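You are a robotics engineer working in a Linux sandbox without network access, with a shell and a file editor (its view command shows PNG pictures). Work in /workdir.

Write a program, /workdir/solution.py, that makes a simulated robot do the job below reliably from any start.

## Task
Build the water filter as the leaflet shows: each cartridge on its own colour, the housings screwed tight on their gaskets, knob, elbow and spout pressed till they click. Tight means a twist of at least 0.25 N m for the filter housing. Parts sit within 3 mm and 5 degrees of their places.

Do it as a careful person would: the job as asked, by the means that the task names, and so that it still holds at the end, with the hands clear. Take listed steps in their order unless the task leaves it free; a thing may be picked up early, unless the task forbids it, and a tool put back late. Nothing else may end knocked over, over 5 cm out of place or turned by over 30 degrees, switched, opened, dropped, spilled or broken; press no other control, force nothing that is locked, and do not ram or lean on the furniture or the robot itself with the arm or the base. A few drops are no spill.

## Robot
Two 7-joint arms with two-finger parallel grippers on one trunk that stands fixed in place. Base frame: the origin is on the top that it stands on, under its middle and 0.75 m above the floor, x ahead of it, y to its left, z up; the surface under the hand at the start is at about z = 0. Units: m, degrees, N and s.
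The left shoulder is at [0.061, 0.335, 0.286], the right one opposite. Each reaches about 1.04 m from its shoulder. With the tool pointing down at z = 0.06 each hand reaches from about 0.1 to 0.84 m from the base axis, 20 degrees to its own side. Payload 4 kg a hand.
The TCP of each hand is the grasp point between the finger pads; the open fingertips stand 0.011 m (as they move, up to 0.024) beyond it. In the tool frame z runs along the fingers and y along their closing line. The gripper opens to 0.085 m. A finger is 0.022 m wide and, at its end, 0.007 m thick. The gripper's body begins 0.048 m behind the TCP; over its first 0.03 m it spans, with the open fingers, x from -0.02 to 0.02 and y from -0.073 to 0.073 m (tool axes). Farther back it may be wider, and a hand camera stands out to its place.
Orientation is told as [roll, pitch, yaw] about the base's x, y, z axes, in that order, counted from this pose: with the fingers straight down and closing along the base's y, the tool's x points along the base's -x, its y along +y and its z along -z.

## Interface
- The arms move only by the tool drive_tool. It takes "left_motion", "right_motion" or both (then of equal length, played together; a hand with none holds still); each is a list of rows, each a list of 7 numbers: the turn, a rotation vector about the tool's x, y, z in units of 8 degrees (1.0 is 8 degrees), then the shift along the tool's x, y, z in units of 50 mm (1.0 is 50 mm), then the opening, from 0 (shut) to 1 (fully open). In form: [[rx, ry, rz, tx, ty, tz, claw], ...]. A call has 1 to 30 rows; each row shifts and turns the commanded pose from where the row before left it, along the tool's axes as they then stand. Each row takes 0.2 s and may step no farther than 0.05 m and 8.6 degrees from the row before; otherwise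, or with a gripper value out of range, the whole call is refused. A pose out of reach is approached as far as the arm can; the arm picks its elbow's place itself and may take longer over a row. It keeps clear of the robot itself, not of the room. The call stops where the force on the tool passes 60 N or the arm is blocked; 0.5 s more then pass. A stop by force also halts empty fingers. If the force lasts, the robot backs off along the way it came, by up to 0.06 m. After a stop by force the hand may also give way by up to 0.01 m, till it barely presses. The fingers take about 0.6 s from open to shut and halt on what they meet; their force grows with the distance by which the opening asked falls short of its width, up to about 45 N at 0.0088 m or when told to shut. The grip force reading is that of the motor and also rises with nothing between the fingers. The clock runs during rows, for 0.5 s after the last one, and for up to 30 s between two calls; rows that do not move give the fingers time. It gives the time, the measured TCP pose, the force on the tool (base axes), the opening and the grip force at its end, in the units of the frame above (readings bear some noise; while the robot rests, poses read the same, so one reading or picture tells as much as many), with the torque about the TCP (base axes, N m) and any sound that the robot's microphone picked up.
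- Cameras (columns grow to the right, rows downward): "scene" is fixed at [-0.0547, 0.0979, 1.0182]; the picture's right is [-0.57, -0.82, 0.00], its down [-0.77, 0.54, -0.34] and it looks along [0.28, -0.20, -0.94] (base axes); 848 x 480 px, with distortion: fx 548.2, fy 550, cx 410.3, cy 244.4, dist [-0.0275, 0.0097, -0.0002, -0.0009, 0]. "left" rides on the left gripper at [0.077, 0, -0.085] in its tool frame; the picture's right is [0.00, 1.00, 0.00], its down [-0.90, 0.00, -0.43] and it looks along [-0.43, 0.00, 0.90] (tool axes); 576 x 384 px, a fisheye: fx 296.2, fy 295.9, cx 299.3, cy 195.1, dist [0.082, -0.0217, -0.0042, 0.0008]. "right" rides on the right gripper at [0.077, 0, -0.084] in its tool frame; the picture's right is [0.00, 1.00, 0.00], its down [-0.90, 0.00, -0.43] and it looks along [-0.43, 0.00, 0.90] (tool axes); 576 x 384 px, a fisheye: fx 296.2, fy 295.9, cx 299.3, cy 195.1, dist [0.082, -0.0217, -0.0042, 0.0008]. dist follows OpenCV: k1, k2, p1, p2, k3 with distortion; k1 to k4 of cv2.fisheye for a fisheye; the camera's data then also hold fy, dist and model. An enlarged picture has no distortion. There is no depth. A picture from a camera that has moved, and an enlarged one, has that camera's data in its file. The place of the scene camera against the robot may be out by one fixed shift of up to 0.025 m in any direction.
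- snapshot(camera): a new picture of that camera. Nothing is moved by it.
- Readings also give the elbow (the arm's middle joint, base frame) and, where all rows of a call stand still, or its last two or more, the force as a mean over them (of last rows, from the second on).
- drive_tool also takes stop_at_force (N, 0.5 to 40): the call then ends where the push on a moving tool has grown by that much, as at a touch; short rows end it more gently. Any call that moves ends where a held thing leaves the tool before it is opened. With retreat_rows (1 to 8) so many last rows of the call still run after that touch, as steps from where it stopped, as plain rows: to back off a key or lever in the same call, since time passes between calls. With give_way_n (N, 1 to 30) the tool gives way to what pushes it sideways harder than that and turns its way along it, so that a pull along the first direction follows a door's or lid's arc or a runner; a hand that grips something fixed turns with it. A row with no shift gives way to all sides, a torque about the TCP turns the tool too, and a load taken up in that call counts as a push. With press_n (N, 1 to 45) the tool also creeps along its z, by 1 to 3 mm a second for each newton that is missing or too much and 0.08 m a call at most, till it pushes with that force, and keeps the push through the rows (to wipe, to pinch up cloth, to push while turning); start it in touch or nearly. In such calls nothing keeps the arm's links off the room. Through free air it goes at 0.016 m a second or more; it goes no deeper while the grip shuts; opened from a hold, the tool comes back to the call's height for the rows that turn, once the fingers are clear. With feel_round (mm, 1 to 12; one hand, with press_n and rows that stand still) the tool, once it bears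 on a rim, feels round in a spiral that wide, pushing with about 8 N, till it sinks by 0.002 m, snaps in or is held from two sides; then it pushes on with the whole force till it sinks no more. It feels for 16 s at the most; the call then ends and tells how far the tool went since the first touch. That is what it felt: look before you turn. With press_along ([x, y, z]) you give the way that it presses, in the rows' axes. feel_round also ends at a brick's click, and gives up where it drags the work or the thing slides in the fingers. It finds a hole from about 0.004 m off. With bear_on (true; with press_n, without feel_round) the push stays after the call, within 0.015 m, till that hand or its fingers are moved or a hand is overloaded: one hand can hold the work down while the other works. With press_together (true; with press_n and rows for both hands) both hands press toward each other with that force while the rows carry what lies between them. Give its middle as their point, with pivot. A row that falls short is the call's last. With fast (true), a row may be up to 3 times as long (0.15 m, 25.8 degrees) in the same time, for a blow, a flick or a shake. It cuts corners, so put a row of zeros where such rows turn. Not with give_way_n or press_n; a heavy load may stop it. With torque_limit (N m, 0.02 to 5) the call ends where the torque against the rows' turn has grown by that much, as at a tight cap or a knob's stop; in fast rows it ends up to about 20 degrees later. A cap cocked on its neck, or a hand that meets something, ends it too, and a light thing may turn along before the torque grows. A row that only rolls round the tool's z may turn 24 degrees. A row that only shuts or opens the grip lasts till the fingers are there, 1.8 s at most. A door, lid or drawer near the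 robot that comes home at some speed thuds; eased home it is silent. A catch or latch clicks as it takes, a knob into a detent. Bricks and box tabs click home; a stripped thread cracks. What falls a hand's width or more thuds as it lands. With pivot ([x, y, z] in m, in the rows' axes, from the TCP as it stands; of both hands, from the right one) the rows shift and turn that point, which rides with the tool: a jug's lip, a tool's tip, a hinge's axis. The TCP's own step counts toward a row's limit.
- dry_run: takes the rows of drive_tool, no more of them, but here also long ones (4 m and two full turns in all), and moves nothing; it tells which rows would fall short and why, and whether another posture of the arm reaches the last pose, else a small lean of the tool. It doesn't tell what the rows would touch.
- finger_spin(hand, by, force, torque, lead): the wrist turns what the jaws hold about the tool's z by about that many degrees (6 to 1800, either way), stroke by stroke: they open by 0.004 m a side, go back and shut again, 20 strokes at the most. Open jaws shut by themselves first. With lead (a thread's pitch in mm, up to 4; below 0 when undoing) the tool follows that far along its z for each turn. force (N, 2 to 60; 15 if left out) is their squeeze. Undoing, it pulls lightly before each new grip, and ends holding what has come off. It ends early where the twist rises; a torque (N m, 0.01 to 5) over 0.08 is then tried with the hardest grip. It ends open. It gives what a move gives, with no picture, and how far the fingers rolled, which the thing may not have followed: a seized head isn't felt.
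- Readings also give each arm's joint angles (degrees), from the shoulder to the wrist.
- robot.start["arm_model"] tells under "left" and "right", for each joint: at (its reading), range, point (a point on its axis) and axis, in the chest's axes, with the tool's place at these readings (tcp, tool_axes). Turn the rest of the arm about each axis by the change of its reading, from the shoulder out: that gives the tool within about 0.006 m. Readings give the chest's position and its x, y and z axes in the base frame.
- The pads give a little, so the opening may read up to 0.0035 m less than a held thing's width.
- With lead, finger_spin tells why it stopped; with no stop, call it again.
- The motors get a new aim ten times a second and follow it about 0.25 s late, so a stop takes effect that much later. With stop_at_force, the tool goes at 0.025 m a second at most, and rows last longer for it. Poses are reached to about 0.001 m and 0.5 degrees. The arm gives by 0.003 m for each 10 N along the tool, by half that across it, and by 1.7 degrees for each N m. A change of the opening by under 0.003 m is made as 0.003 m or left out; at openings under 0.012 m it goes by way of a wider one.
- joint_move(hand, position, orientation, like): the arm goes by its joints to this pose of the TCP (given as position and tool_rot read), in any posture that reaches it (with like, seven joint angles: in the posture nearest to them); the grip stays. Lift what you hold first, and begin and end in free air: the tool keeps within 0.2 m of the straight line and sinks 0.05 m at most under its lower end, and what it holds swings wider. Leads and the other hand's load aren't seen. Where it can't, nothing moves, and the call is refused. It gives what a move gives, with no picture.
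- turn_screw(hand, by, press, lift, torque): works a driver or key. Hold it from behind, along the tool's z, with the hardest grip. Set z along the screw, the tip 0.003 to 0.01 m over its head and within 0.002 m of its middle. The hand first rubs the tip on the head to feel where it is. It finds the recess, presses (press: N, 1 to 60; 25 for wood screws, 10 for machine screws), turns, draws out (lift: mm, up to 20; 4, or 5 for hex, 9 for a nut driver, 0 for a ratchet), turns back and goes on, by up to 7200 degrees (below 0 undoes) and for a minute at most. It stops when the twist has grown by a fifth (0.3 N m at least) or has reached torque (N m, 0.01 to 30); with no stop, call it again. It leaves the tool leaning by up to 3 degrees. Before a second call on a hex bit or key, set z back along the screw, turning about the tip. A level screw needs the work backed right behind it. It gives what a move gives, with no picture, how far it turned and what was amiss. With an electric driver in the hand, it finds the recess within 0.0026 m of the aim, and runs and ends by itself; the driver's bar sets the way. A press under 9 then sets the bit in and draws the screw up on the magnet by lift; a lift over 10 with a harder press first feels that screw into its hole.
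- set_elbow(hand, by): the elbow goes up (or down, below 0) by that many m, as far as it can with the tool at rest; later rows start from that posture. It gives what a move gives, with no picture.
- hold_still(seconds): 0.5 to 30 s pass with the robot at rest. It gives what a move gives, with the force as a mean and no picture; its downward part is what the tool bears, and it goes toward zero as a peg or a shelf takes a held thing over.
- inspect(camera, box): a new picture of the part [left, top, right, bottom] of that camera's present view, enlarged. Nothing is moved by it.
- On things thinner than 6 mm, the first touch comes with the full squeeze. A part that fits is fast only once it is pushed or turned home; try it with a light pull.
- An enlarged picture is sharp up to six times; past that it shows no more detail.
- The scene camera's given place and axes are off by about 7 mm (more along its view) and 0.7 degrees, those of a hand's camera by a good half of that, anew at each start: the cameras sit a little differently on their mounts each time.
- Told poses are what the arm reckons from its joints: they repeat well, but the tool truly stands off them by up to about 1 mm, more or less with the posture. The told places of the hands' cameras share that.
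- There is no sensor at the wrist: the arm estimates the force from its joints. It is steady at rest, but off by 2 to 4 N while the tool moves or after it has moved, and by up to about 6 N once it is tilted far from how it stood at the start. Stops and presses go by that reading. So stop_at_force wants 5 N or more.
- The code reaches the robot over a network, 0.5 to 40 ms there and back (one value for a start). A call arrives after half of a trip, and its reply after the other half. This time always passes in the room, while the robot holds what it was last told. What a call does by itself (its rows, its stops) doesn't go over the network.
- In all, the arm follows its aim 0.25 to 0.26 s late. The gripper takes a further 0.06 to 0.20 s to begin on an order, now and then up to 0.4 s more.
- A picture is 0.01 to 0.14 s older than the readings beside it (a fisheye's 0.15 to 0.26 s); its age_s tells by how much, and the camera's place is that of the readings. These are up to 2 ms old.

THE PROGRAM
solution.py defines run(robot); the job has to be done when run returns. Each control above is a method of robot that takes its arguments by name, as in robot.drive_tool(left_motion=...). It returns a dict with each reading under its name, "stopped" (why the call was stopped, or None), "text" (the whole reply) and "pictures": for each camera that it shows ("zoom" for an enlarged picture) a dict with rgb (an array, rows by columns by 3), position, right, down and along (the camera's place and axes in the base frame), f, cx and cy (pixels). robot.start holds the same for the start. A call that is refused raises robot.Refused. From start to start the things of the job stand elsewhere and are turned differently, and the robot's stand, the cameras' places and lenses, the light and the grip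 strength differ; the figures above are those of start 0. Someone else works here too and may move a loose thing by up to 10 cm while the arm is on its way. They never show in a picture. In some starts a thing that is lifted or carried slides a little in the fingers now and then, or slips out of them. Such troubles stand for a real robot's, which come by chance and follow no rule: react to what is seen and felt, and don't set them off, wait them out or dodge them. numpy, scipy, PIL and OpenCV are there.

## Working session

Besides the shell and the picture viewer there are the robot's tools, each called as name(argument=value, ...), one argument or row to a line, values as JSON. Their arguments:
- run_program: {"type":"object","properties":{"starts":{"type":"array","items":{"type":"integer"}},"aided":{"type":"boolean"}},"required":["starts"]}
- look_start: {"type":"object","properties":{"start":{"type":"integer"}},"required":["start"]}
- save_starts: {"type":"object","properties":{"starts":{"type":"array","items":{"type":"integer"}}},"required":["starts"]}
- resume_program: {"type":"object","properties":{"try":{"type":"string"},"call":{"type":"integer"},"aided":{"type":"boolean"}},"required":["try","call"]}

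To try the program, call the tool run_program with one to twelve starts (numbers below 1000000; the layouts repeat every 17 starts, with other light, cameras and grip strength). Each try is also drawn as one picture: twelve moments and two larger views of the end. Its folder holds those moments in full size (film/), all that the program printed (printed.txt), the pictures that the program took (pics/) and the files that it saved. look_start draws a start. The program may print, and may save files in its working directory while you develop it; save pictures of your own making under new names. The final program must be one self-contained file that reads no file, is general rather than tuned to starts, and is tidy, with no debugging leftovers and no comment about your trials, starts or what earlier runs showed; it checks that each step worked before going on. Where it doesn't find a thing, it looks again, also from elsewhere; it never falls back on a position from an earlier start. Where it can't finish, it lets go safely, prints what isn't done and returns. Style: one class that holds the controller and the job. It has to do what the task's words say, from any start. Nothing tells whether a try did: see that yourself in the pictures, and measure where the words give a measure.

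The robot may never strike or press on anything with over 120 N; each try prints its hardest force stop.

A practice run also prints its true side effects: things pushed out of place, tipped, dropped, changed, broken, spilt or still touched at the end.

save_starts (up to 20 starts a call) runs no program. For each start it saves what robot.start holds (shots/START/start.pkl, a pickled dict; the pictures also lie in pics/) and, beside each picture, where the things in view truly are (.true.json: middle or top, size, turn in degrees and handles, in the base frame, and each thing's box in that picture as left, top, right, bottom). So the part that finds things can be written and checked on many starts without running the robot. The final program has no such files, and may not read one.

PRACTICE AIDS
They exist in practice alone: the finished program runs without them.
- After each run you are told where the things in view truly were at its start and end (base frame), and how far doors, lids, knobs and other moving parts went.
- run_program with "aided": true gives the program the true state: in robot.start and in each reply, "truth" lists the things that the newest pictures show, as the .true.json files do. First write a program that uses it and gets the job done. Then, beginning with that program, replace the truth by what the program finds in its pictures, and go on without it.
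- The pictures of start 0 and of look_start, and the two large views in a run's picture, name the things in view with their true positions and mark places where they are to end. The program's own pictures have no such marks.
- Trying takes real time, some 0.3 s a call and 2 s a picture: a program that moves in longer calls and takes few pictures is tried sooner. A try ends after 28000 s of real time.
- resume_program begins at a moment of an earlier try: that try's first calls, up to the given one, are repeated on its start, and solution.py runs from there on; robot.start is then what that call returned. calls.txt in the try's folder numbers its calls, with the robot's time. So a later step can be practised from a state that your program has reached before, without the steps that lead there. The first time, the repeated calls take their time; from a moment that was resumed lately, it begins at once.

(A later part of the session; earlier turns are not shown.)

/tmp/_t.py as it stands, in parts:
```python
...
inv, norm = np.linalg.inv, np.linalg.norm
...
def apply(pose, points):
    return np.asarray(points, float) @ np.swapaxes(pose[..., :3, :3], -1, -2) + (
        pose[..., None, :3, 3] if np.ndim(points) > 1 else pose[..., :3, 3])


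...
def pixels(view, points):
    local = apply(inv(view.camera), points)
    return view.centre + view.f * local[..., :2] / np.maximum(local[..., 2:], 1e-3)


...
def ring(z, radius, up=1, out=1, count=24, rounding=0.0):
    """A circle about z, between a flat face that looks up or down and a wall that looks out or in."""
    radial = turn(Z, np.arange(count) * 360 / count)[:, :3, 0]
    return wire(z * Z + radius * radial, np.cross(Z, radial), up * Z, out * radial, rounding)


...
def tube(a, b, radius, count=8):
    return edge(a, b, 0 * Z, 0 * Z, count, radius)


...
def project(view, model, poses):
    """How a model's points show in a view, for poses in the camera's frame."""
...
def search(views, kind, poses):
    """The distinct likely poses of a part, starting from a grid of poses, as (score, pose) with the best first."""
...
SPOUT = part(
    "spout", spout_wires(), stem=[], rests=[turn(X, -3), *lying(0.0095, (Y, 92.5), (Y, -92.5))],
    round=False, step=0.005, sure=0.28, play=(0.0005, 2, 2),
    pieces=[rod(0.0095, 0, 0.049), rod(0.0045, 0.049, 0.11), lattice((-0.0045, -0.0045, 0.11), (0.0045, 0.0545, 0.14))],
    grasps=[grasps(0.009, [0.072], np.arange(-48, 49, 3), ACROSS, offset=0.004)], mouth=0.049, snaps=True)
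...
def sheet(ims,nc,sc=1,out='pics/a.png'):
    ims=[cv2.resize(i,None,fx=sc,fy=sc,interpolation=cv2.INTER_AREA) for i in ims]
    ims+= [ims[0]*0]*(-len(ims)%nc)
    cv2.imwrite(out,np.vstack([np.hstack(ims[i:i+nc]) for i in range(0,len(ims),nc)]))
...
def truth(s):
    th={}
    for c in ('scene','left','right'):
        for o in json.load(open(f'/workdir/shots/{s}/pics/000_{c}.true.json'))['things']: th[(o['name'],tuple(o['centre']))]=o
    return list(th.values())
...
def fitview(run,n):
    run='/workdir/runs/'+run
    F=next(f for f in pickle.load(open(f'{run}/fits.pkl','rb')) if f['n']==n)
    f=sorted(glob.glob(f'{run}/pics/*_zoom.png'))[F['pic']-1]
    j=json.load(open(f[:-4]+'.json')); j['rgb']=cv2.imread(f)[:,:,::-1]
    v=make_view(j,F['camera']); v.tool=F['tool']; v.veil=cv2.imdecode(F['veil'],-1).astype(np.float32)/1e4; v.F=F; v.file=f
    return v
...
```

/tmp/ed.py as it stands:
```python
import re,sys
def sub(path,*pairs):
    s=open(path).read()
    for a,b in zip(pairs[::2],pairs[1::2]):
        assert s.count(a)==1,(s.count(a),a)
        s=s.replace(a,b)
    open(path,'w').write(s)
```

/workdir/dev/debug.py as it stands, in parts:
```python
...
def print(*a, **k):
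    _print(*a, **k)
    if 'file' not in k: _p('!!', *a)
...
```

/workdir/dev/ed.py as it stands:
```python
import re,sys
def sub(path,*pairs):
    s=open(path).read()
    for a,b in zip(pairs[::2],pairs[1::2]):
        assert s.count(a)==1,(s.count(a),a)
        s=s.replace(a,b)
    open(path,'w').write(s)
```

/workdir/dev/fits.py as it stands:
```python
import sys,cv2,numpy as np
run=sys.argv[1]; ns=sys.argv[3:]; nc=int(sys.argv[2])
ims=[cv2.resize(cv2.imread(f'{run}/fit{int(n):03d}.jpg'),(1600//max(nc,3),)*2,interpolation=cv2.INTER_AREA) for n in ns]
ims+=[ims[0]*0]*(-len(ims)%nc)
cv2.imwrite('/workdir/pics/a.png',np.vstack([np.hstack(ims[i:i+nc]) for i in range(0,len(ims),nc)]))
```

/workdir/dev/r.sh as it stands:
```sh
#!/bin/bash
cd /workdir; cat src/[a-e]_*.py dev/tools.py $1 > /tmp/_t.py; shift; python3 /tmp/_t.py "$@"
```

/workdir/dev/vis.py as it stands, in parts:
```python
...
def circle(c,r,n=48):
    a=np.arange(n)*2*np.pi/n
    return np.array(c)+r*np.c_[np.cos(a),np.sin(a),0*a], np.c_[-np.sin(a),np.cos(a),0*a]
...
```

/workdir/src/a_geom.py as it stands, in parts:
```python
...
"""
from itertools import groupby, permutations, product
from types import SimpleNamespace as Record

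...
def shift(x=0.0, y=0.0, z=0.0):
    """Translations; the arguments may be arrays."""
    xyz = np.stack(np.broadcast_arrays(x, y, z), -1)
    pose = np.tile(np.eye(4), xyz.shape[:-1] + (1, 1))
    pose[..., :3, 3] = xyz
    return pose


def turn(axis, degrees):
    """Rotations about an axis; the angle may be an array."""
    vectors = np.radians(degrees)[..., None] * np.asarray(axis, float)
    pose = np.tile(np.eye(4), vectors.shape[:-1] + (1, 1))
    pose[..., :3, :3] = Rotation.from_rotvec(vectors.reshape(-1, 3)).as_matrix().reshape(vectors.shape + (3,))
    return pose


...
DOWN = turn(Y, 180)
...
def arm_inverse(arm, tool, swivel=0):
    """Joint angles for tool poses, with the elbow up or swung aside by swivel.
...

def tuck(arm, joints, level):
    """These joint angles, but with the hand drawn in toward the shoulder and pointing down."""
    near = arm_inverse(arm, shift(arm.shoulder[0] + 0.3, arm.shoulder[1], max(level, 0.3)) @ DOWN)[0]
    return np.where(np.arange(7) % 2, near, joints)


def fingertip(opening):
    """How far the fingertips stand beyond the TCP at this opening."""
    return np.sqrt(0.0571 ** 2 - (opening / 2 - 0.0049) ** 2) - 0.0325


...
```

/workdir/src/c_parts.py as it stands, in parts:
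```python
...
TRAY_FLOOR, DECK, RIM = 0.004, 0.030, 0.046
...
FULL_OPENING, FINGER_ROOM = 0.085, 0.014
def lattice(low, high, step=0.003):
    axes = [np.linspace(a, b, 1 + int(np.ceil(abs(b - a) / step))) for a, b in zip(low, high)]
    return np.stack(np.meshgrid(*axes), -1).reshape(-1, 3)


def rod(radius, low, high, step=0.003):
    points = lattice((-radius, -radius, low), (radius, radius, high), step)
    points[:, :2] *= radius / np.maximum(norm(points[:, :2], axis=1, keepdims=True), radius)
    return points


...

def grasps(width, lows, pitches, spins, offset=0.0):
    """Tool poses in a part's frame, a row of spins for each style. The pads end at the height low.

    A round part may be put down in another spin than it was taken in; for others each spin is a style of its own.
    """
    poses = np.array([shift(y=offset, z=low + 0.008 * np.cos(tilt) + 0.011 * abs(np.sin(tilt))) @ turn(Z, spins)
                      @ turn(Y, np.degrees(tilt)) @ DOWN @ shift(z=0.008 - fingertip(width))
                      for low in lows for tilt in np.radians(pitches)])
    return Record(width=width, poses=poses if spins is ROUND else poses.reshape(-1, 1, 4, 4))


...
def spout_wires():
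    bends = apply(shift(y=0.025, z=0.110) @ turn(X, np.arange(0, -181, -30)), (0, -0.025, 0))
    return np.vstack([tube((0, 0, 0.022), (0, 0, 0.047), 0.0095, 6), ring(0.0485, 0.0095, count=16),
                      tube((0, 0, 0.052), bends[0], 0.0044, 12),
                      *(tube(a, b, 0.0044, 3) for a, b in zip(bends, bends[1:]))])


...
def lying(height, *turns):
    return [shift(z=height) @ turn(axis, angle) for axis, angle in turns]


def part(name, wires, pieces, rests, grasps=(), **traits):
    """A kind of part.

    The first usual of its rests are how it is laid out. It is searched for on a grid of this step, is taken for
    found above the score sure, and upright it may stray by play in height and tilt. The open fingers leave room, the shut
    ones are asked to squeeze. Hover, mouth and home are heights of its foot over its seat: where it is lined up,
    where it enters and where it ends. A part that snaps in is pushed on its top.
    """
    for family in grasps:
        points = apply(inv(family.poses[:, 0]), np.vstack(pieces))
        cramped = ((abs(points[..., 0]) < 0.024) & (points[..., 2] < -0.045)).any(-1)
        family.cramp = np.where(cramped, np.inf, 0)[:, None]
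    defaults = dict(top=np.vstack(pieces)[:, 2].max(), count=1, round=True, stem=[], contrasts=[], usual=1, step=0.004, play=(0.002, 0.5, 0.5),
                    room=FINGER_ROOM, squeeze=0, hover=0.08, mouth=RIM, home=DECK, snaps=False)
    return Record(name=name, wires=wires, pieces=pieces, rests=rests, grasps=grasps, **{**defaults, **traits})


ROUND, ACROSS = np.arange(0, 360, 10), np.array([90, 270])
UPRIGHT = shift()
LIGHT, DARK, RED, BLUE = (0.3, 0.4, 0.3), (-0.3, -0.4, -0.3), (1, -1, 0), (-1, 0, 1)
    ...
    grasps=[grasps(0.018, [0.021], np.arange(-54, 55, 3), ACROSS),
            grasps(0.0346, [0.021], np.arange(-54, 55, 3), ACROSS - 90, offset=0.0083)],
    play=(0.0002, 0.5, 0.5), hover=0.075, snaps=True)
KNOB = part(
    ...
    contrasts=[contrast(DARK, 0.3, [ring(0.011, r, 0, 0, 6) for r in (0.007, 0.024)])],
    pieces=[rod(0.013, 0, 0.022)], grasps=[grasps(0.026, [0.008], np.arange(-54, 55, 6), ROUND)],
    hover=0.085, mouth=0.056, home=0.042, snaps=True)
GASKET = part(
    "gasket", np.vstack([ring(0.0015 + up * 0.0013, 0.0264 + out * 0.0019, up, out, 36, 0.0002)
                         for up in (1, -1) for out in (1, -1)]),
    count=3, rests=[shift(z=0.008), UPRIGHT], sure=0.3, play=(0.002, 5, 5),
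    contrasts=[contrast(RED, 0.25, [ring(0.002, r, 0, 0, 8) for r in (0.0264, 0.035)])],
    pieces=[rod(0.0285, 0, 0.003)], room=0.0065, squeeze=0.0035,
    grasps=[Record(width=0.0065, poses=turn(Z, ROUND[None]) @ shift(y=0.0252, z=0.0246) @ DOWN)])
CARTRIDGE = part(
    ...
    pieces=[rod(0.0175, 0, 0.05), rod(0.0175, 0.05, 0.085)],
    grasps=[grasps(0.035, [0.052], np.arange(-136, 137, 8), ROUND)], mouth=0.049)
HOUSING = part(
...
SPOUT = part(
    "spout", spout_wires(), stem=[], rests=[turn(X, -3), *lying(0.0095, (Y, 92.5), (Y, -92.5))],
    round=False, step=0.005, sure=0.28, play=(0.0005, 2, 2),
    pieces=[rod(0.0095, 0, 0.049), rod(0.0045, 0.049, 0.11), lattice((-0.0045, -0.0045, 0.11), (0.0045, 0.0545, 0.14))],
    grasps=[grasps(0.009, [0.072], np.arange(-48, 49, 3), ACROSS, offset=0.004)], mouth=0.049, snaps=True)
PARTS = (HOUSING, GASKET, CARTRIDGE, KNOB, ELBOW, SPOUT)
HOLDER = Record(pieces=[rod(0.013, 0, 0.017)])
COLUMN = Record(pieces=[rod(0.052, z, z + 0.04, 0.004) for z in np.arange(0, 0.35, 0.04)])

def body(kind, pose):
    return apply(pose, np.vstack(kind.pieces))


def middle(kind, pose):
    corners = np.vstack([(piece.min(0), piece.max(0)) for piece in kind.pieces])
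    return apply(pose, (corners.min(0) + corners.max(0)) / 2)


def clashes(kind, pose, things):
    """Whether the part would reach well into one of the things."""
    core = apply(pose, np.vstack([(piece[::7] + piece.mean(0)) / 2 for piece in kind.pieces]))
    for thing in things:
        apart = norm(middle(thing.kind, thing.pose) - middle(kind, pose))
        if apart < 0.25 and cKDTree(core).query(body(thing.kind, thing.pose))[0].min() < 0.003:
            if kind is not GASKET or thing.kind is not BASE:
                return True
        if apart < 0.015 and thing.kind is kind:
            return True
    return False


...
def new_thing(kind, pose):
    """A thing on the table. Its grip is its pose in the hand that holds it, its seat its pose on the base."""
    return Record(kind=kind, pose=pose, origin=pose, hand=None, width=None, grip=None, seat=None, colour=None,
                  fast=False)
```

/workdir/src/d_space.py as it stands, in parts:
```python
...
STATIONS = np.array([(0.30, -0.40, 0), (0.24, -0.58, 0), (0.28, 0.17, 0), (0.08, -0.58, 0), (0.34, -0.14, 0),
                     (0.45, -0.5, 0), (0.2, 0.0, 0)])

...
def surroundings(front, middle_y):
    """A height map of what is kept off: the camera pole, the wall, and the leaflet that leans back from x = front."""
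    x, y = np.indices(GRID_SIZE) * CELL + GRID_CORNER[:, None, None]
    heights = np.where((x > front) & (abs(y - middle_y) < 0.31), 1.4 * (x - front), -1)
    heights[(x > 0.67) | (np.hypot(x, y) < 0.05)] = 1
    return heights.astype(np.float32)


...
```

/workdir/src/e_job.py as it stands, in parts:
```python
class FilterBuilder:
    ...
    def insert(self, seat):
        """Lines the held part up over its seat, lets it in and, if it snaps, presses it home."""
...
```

```bash
cd /workdir; cat > /tmp/l.py <<'E'
print([(s,round(o['tilt'],1),round(o['centre'][2]*1e3)) for s in range(17) for o in truth(s) if o['name']=='filter housing' and o['tilt']>1])
print([o for o in truth(0) if 'tray' in o['name'] or 'knob' in o['name']])
E
dev/r.sh /tmp/l.py; grep -n -B5 -A6 "passed\|60 N\|stopped" runs/021_start9/log.txt | cut -c1-220 | head -30; grep -n -A22 "INSTALL gasket" runs/021_start9/log.txt | head -0; awk '/INSTALL gasket/{f=1} /INSTALL cartridge/{f=0} f' runs/021_start9/log.txt | awk '{ if (match($0,/F \[[^]]*\]/)) {s=substr($0,RSTART+3,RLENGTH-4); split(s,a,", "); if (a[3]>7) print}}' | cut -c1-230; tail -25 runs/021_start9/log.txt | grep -v "  \. "; python3 dev/fits.py runs/021_start9 2 113 115
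```

```text
[(0, 90, 32), (1, 90, 28), (1, 90, 32), (2, 90, 28), (2, 90, 32), (3, 90, 28), (4, 90, 28), (4, 90, 32), (5, 90, 28), (6, 90, 28), (6, 90, 32), (7, 90, 32), (8, 90, 28), (8, 90, 28), (9, 90, 32), (10, 90, 32), (10, 90, 28), (11, 90, 28), (11, 90, 32), (12, 90, 28), (12, 90, 32), (13, 90, 28), (14, 90, 28), (14, 90, 32), (15, 90, 32), (15, 90, 28), (16, 90, 28), (16, 90, 32)]
[{'name': 'tap knob', 'centre': [0.355, -0.265, 0.015], 'size': [0.026, 0.026, 0.022], 'yaw': 180.0, 'tilt': 0, 'foot_top_z': [0.004, 0.026], 'box': [306, 104, 325, 125]}, {'name': 'filter housing tray', 'centre': [0.305, -0.355, 0.011], 'size': [0.2, 0.26, 0.021], 'yaw': 180.0, 'tilt': 0, 'foot_top_z': [0.0, 0.021], 'box': [146, 7, 351, 151]}, {'name': 'filter cartridge tray', 'centre': [0.298, 0.258, 0.006], 'size': [0.2, 0.26, 0.012], 'yaw': 1.0, 'tilt': 0, 'foot_top_z': [0.0, 0.012], 'box': [516, 25, 643, 165]}]
151- 245.7    follow base #22 0.64 True d (0.4 -0.2 -0.1|-0.0 0.0 0.0)
152- 246.7       . d l 1 [367.3, -137.5, 76.4] F [0.4, -1.1, -0.4] T 0.11 w 0.0059 q [-2, 25] 
153- 246.7       . settled (-0.0 -0.4 0.0|0.0 0.3 0.1)
154- 247.9       . d l 3 [369.1, -137.6, 72.9] F [0.4, -0.6, -0.7] T -0.13 w 0.0059 q [-4, 28] 
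155- 248.8       . d l 2 [370.4, -136.8, 71.5] F [-0.4, -0.5, -0.4] T -0.11 w 0.0059 q [-4, 29] 
156: 250.0       . d l 2 [367.2, -137.3, 70.9] F [1.4, 0.0, 0.1] T -0.05 w 0.0059 q [-4, 28] row 2 (left hand): the force on the tool passed its limit at 60 N (the
157- 251.0       . d l 2 [368.0, -137.7, 70.6] F [-0.5, 0.1, 3.0] T -0.08 w 0.0059 q [-4, 28] 
158- 252.5       . d l 3 [368.3, -137.8, 70.5] F [-0.1, 1.0, 3.7] T -0.08 w 0.0127 q [-4, 28] 
159- 253.6       . d l 3 [368.3, -137.7, 98.9] F [0.7, -1.1, -1.0] T 0.0 w 0.0127 q [-4, 28] 
160- 254.7    follow base #23 0.72 True d (0.1 -0.0 -0.2|0.0 -0.0 0.0)
161- 254.7    examine #24 0.73 (0.6 0.4 29.3|-0.5 0.1 0.0) lean 0.5 False
162- 254.7 INSTALL gasket
--
419- 640.1       . d r 21 [315.8, -89.8, 130.2] F [0.9, 0.5, 1.3] T 0.0 w 0.0698 q [-24, 22] 
420- 648.1       . f r 0 [314.6, -86.3, 129.4] F [1.0, -1.2, 2.8] T 0.07 w 0.0701 q [7, -81]  fingers rolled: 120.0 strokes: 2
421- 652.7       . d r 20 [315.7, -88.3, 129.7] F [-0.5, -0.1, 0.5] T 0.06 w 0.0701 q [-24, 21] 
422- 660.7       . f r 0 [315.7, -87.7, 128.6] F [0.6, -0.4, 1.3] T 0.02 w 0.0698 q [7, -80]  fingers rolled: 120.0 strokes: 2
423- 665.5       . d r 21 [316.1, -88.3, 129.1] F [2.2, -0.4, 3.7] T 0.07 w 0.0698 q [-24, 21] 
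424: 677.4       . f r 0 [314.7, -88.2, 128.1] F [1.5, 0.3, 3.1] T 0.04 w 0.0691 q [-22, 13] the twist at the wrist rose to the torque asked for fingers rolled: 1.0 strokes: 2 stopped: the twist at the wrist rose to the 
425- 678.5       . d r 3 [314.7, -88.1, 128.1] F [1.5, 0.3, 3.1] T 0.02 w 0.0691 q [-22, 13] 
426- 679.7       . d r 3 [314.7, -88.0, 158.8] F [1.2, 2.1, 1.2] T -0.02 w 0.0691 q [-23, 15] 
427- 680.7    follow base #76 0.61 True d (-0.1 0.3 -0.1|0.0 0.0 0.8)
428- 680.7    examine #77 0.57 (0.3 0.7 32.9|-0.1 0.0 -0.0) lean 0.1 True
429- 680.7 INSTALL housing
430- 680.7   plan housing right cost 1.6 tilt 32 w 0.055 [ 0.2019 -0.3184  0.0526] lean 0 
--
491- 828.3       . d l 21 [390.1, -133.4, 129.2] F [0.2, -0.7, 0.5] T -0.06 w 0.0701 q [4, -62] 
492- 836.4       . f l 0 [392.1, -131.3, 128.5] F [0.8, -0.1, -0.3] T 0.04 w 0.0691 q [-26, 42]  fingers rolled: 120.0 strokes: 2
493- 841.0       . d l 20 [390.8, -133.0, 128.8] F [1.0, 0.4, -0.9] T -0.06 w 0.0691 q [4, -62] 
494- 849.1       . f l 0 [391.7, -132.4, 127.9] F [0.8, -0.6, 0.3] T 0.15 w 0.0698 q [-26, 42]  fingers rolled: 120.0 strokes: 2
 281.9       . d r 3 [308.9, 184.3, 36.4] F [0.9, -0.8, 9.1] T 0.03 w 0.0124 q [-1, -34] 6 
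 283.2       . d r 3 [309.0, 184.6, 36.4] F [2.6, 0.5, 9.7] T 0.0 w 0.0065 q [-1, -34] 
 300.0       . d r 2 [329.5, -107.1, 70.8] F [0.7, 1.5, 9.7] T 0.07 w 0.0065 q [4, -14] 
 318.5       . d r 3 [291.4, 264.5, 36.4] F [-0.2, -0.8, 9.4] T 0.03 w 0.0127 q [1, -78] 6 
 319.8       . d r 3 [291.2, 264.5, 36.4] F [-0.3, -2.2, 9.6] T 0.03 w 0.0059 q [1, -78] 
 337.9       . d r 2 [262.4, -52.2, 71.0] F [-1.0, 1.8, 8.2] T -0.03 w 0.0059 q [5, -1] 
1270.5    load #113 0.35 d (0.2 -0.1 0.1|-0.1 0.0 -0.0)
1270.5    follow base #114 0.79 True d (-0.5 0.6 -0.0|0.0 0.0 0.2)
1273.4    load #115 0.41 d (0.1 0.1 -0.1|-0.1 0.0 -0.0)
1273.4    follow base #116 0.84 True d (0.0 -0.2 -0.0|0.0 -0.0 -0.0)
1286.3    press True
1290.3    follow base #117 0.82 True d (0.0 0.2 -0.0|0.0 0.0 -0.0)
1290.3    examine #118 0.45 (0.2 1.0 31.3|0.5 -0.0 0.1) lean 0.5 True
1303.2 END cpu 59
```

View /workdir/pics/a.png

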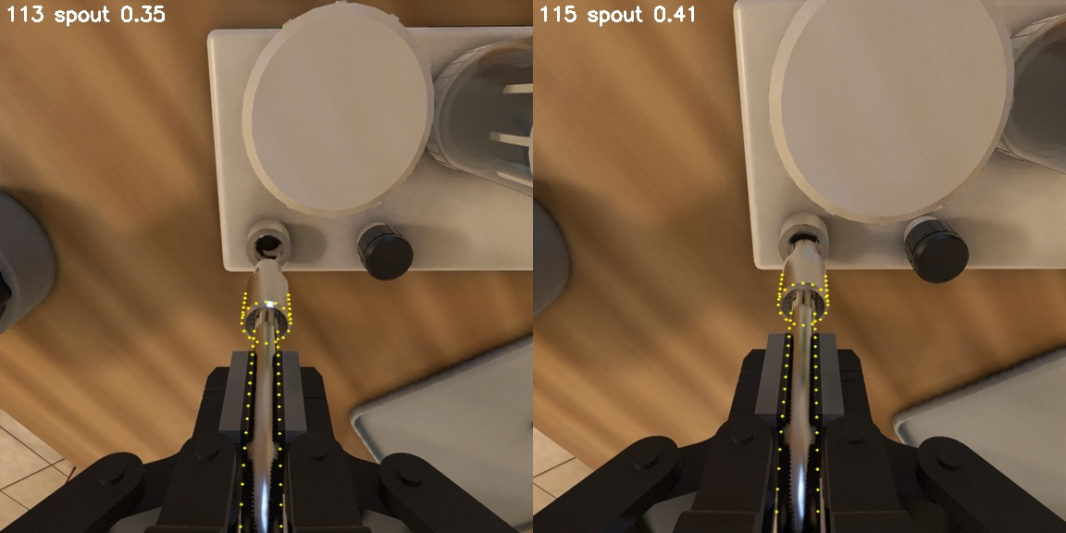

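```bash
cd /workdir; grep -n "250\.0\|248\.8\|251\.0" runs/021_start9/calls.txt | cut -c1-600; cat > /tmp/l.py <<'E'
ims=[]
for n in (113,115):
    v=fitview('021_start9',n); P=v.F['pose']
    m=np.vstack([tube((0,0,.002),(0,0,.015),.006,6),ring(0,.006,up=-1),ring(.018,.0095,up=-1),SPOUT.wires])
    im=cv2.resize(v.rgb[:,:,::-1].astype(np.uint8),None,fx=5,fy=5,interpolation=cv2.INTER_CUBIC)
    p=project(v,m,inv(v.camera)@P)
    for u in p.at[0][p.facing[0]]: cv2.circle(im,(int(u[0]*5+2),int(u[1]*5+2)),2,(0,255,255),-1)
    c=(pixels(v,apply(P,(0,0,.022)))*5).astype(int); ims.append(im[c[1]-300:c[1]+300,c[0]-220:c[0]+220])
sheet(ims,2)
E
dev/r.sh /tmp/l.py
```

```text
147:147 248.8 s drive_tool
148:148 250.0 s drive_tool
149:149 251.0 s drive_tool
```

View /workdir/pics/a.png

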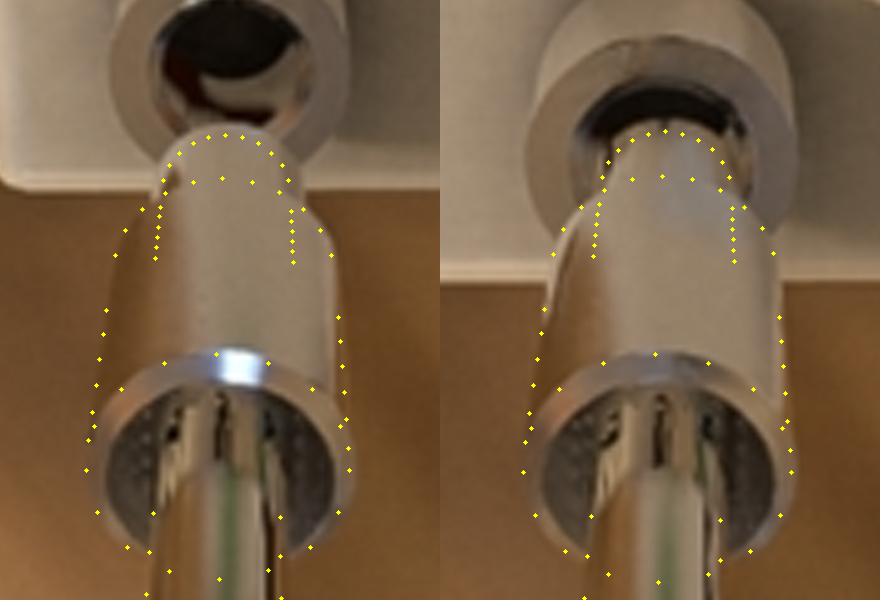

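```bash
cd /workdir; cp -r src /tmp/src_c5; cat > /tmp/e.py <<'E'
import sys; sys.path.insert(0,'/workdir/dev')
from ed import sub
sub('src/a_geom.py',
'from itertools import groupby, permutations, product\n','from contextlib import suppress\nfrom itertools import permutations, product\n',
'''def tuck(arm, joints, level):
    """These joint angles, but with the hand drawn in toward the shoulder and pointing down."""
    near = arm_inverse(arm, shift(arm.shoulder[0] + 0.3, arm.shoulder[1], max(level, 0.3)) @ DOWN)[0]
''','''def tuck(arm, joints, reach, level):
    """These joint angles, but with the hand pointing down at this reach from the shoulder."""
    near = arm_inverse(arm, shift(arm.shoulder[0] + reach, arm.shoulder[1], max(level, 0.6 - reach)) @ DOWN)[0]
''')
sub('src/d_space.py',
'np.hypot(x, y) < 0.05','np.hypot(x, y) < 0.075',
'''                     (0.45, -0.5, 0), (0.2, 0.0, 0)])''','''                     (0.45, -0.5, 0), (0.2, 0.0, 0), (0.36, 0.4, 0), (0.45, 0.1, 0), (0.28, -0.74, 0)])''')
sub('src/c_parts.py',
'''def grasps(width, lows, pitches, spins, offset=0.0):
    """Tool poses in a part's frame, a row of spins for each style. The pads end at the height low.

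    A round part may be put down in another spin than it was taken in; for others each spin is a style of its own.
    """
    poses = np.array([shift(y=offset, z=low + 0.008 * np.cos(tilt) + 0.011 * abs(np.sin(tilt))) @ turn(Z, spins)
                      @ turn(Y, np.degrees(tilt)) @ DOWN @ shift(z=0.008 - fingertip(width))
                      for low in lows for tilt in np.radians(pitches)])
    return Record(width=width, poses=poses if spins is ROUND else poses.reshape(-1, 1, 4, 4))
''','''def grasps(width, lows, pitches, spins, offset=0.0, dip=None):
    """Tool poses in a part's frame, a row of spins for each style. The pads end at the height low.

    A round part may be put down in another spin than it was taken in; for others each spin is a style of its own.
    A dip makes them grasps for a fallen part: the pads then reach only so far past its axis.
    """
    poses = []
    for low, pitch in product(lows, pitches):
        sin, cos = abs(np.sin(np.radians(pitch))), np.cos(np.radians(pitch))
        back = np.sign(pitch) * (0.008 * sin + 0.011 * abs(cos) - dip) if dip else 0
        poses.append(shift(y=offset, z=low + 0.008 * cos + 0.011 * sin) @ turn(Z, spins) @ shift(x=back)
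                     @ turn(Y, pitch) @ DOWN @ shift(z=0.008 - fingertip(width)))
    return Record(width=width, poses=np.reshape(poses, (-1, len(spins) if spins is ROUND else 1, 4, 4)),
                  cost=0.5 if dip else 0)
''',
'''    The first usual of its rests are how it is laid out. It is searched for on a grid of this step, is taken for
    found above the score sure, and upright it may stray by play in height and tilt. The open fingers leave room, the shut
    ones are asked to squeeze. Hover, mouth and home are heights of its foot over its seat: where it is lined up,
    where it enters and where it ends. A part that snaps in is pushed on its top.
''','''    The first usual of its rests are how it is laid out; if it is propped, the first one needs a holder or rack.
    It is searched for on a grid of this step, is taken for found above the score sure, and upright it may stray
    by play in height and tilt. The open fingers leave room, the shut ones are asked to squeeze. Hover, mouth and
    home are heights of its foot over its seat: where it is lined up, where it enters and where it ends.
''',
'''        family.cramp = np.where(cramped, np.inf, 0)[:, None]
    defaults = dict(top=np.vstack(pieces)[:, 2].max(), count=1, round=True, stem=[], contrasts=[], usual=1, step=0.004, play=(0.002, 0.5, 0.5),
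                    room=FINGER_ROOM, squeeze=0, hover=0.08, mouth=RIM, home=DECK, snaps=False)
''','''        family.cost = np.where(cramped, np.inf, family.cost)[:, None]
    defaults = dict(top=np.vstack(pieces)[:, 2].max(), count=1, round=True, stem=[], contrasts=[], usual=1,
                    propped=False, step=0.004, play=(0.002, 0.5, 0.5), room=FINGER_ROOM, squeeze=0, hover=0.08,
                    mouth=RIM, home=DECK, snaps=False)
''',
'''ROUND, ACROSS = np.arange(0, 360, 10), np.array([90, 270])
''','''ROUND, ACROSS, ALONG = np.arange(0, 360, 10), np.array([90, 270]), np.array([0, 180])
SLANTS = np.array([pitch for pitch in range(-144, 145, 6) if abs(pitch) > 20])
''',
'''            grasps(0.0346, [0.021], np.arange(-54, 55, 3), ACROSS - 90, offset=0.0083)],
    play=(0.0002, 0.5, 0.5), hover=0.075, snaps=True)''','''            grasps(0.0346, [0.021], np.arange(-54, 55, 3), ALONG, offset=0.0083),
            grasps(0.018, [0.019], SLANTS, ACROSS, dip=0.007),
            grasps(0.0346, [0.018], SLANTS, ALONG, offset=0.0083, dip=0.008)],
    propped=True, play=(0.0002, 0.5, 0.5), hover=0.075, snaps=True)''',
'''    pieces=[rod(0.013, 0, 0.022)], grasps=[grasps(0.026, [0.008], np.arange(-54, 55, 6), ROUND)],
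''','''    pieces=[rod(0.013, 0, 0.022)],
    grasps=[grasps(0.026, [0.008], np.arange(-54, 55, 6), ROUND), grasps(0.026, [0.001], SLANTS, ROUND, dip=0.007)],
''',
'''    count=3, rests=[shift(z=0.008), UPRIGHT], sure=0.3,''','''    count=3, rests=[shift(z=0.008), UPRIGHT], propped=True, sure=0.3,''',
'''shift(y=0.0252, z=0.0246) @ DOWN)])''','''shift(y=0.0252, z=0.0246) @ DOWN, cost=0)])''',
'''    grasps=[grasps(0.035, [0.052], np.arange(-136, 137, 8), ROUND)], mouth=0.049)''',
'''    grasps=[grasps(0.035, [0.052], np.arange(-56, 57, 8), ROUND), grasps(0.035, [0.048], SLANTS, ROUND, dip=0.005)],
    mouth=0.049)''',
'''    "spout", spout_wires(), stem=[], rests=[turn(X, -3), *lying(0.0095, (Y, 92.5), (Y, -92.5))],
    round=False, step=0.005, sure=0.28, play=(0.0005, 2, 2),
    pieces=[rod(0.0095, 0, 0.049), rod(0.0045, 0.049, 0.11), lattice((-0.0045, -0.0045, 0.11), (0.0045, 0.0545, 0.14))],
    grasps=[grasps(0.009, [0.072], np.arange(-48, 49, 3), ACROSS, offset=0.004)], mouth=0.049, snaps=True)
''','''    "spout", spout_wires(), stem=[tube((0, 0, 0.001), (0, 0, 0.007), 0.0068, 3), ring(0, 0.0068, up=-1, count=16)],
    rests=[turn(X, -3), *lying(0.0105, (Y, 92.5), (Y, -92.5))], round=False, step=0.005, sure=0.28,
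    pieces=[rod(0.0095, 0, 0.049), rod(0.0045, 0.049, 0.11),
            lattice((-0.0045, -0.0045, 0.11), (0.0045, 0.0545, 0.14))],
    grasps=[grasps(0.009, [0.072], np.arange(-48, 49, 3), ACROSS, offset=0.004),
            grasps(0.009, [0.056, 0.07], SLANTS[abs(SLANTS) > 35], ALONG, dip=0.0055)],
    propped=True, play=(0.0005, 2, 2), mouth=0.049, snaps=True)
''',
'HOLDER = Record(pieces=[rod(0.013, 0, 0.017)])\n','HOLDER = rod(0.013, 0, 0.017)\n',
'''def clashes(kind''','''def footing(kind, pose):
    """The place right under a resting part."""
    return np.append(middle(kind, pose)[:2], body(kind, pose)[:, 2].min())


def clashes(kind''',
'''                  fast=False)''','''                  fast=False, misses=0)''')
E
python3 /tmp/e.py; grep -n "family.cramp\|HOLDER\|last_seen" src/e_job.py
```

```text
15:        self.base, self.load, self.neck_colours, self.last_seen = None, None, None, None
175:        costs = np.array([[self.strain(hand, pose @ family.poses, family.width, relief) + family.cramp
391:        self.last_seen = middle(thing.kind, thing.pose)
449:            self.things.append(new_thing(HOLDER, thing.origin))
631:            self.survey(self.last_seen)
```

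```bash
cd /workdir; grep -h "found cartridge\|calibrated right" runs/021_start*/log.txt | cut -c1-200; grep -n "follow cartridge\|follow knob" runs/021_start9/log.txt | head -12; python3 - <<'E'
import re
L=[l for l in open('/workdir/runs/021_start9/log.txt') if 'follow cartridge' in l or 'follow knob' in l]
n=[re.search(r'#(\d+)',l).group(1) for l in L]
import os; os.system('python3 dev/fits.py runs/021_start9 3 '+' '.join([n[0],n[1],n[2],n[4],n[6],n[7]]))
E
```

```text
  78.0 calibrated right (0.0 -3.7 0.4|-0.0 0.3 -0.2) base (356.9 -203.3 -0.1|0.0 -0.1 10.1) [[0.67, -0.86, 1.15], [0.23, -0.35, 0.99], [-0.26, -0.86, 1.14]]
 107.7   found cartridge [0.2358 0.2592 0.0446] lean 0 0.75 [ 0.0335 -0.0603  1.2065]
 107.7   found cartridge [0.2404 0.0906 0.0457] lean 0 0.70 [-0.7089 -0.7586  1.4909]
 107.7   found cartridge [0.2381 0.1746 0.0448] lean 0 0.68 [ 0.5771 -1.0569  1.4517]
  76.9 calibrated right (5.3 1.2 -5.8|0.3 0.3 0.1) base (368.6 -139.4 -0.5|-0.0 0.0 -36.2) [[0.61, -0.57, 1.14], [0.27, -0.33, 0.95], [-0.19, -0.79, 1.09]]
 102.4   found cartridge [0.2463 0.2405 0.0422] lean 0 0.71 [ 0.151  -0.1282  1.0738]
 102.4   found cartridge [0.2464 0.1553 0.0439] lean 0 0.67 [ 0.641  -1.0275  1.3566]
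 102.4   found cartridge [0.2466 0.0707 0.0448] lean 0 0.58 [-0.6355 -0.7637  1.4039]
  78.3 calibrated right (-0.4 4.2 -3.9|0.3 -0.1 -0.2) base (337.8 -200.7 -0.6|-0.1 0.0 49.6) [[0.61, -0.8, 1.09], [0.12, -0.26, 0.97], [-0.38, -0.57, 1.11]]
 107.8   found cartridge [0.2469 0.1044 0.045 ] lean 0 0.71 [ 0.6612 -1.0034  1.3535]
 107.8   found cartridge [0.2472 0.1889 0.045 ] lean 0 0.68 [ 0.1487 -0.1463  1.1059]
 107.8   found cartridge [0.2471 0.0204 0.0454] lean 0 0.67 [-0.5731 -0.7285  1.3674]
  79.3 calibrated right (2.6 -0.5 6.5|-0.3 -0.1 -0.1) base (301.4 -111.7 -0.2|-0.0 0.0 148.5) [[0.64, -0.81, 1.16], [0.15, -0.22, 1.02], [-0.18, -0.46, 1.22]]
 108.2   found cartridge [0.1966 0.2895 0.0442] lean 0 0.74 [ 0.0852 -0.0532  0.9846]
 108.2   found cartridge [0.1969 0.1206 0.0449] lean 0 0.73 [-0.6584 -0.7513  1.4055]
 108.2   found cartridge [0.1969 0.2049 0.0454] lean 0 0.71 [ 0.6045 -0.9985  1.3346]
83: 176.2    follow knob #9 0.71 True d (-0.1 0.1 0.0|-0.1 0.0 -0.0)
86: 179.2    follow knob #10 0.71 True d (-0.0 -0.2 -0.1|-0.1 0.0 -0.0)
250: 349.8    follow cartridge #41 0.70 True d (-0.4 0.3 1.4|-0.1 -0.2 -0.0)
254: 354.4    follow cartridge #42 0.66 True d (-0.1 -0.1 0.1|0.0 0.0 -0.0)
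285: 394.1    follow cartridge #49 0.70 True d (-0.3 0.5 1.9|-0.0 -0.1 -0.0)
289: 398.6    follow cartridge #50 0.70 True d (0.1 -0.4 0.4|-0.0 -0.0 -0.0)
324: 445.1    follow cartridge #57 0.74 True d (-0.7 0.5 1.3|0.0 -0.0 0.0)
328: 449.7    follow cartridge #58 0.71 True d (0.2 0.4 0.4|-0.0 0.0 -0.0)
```

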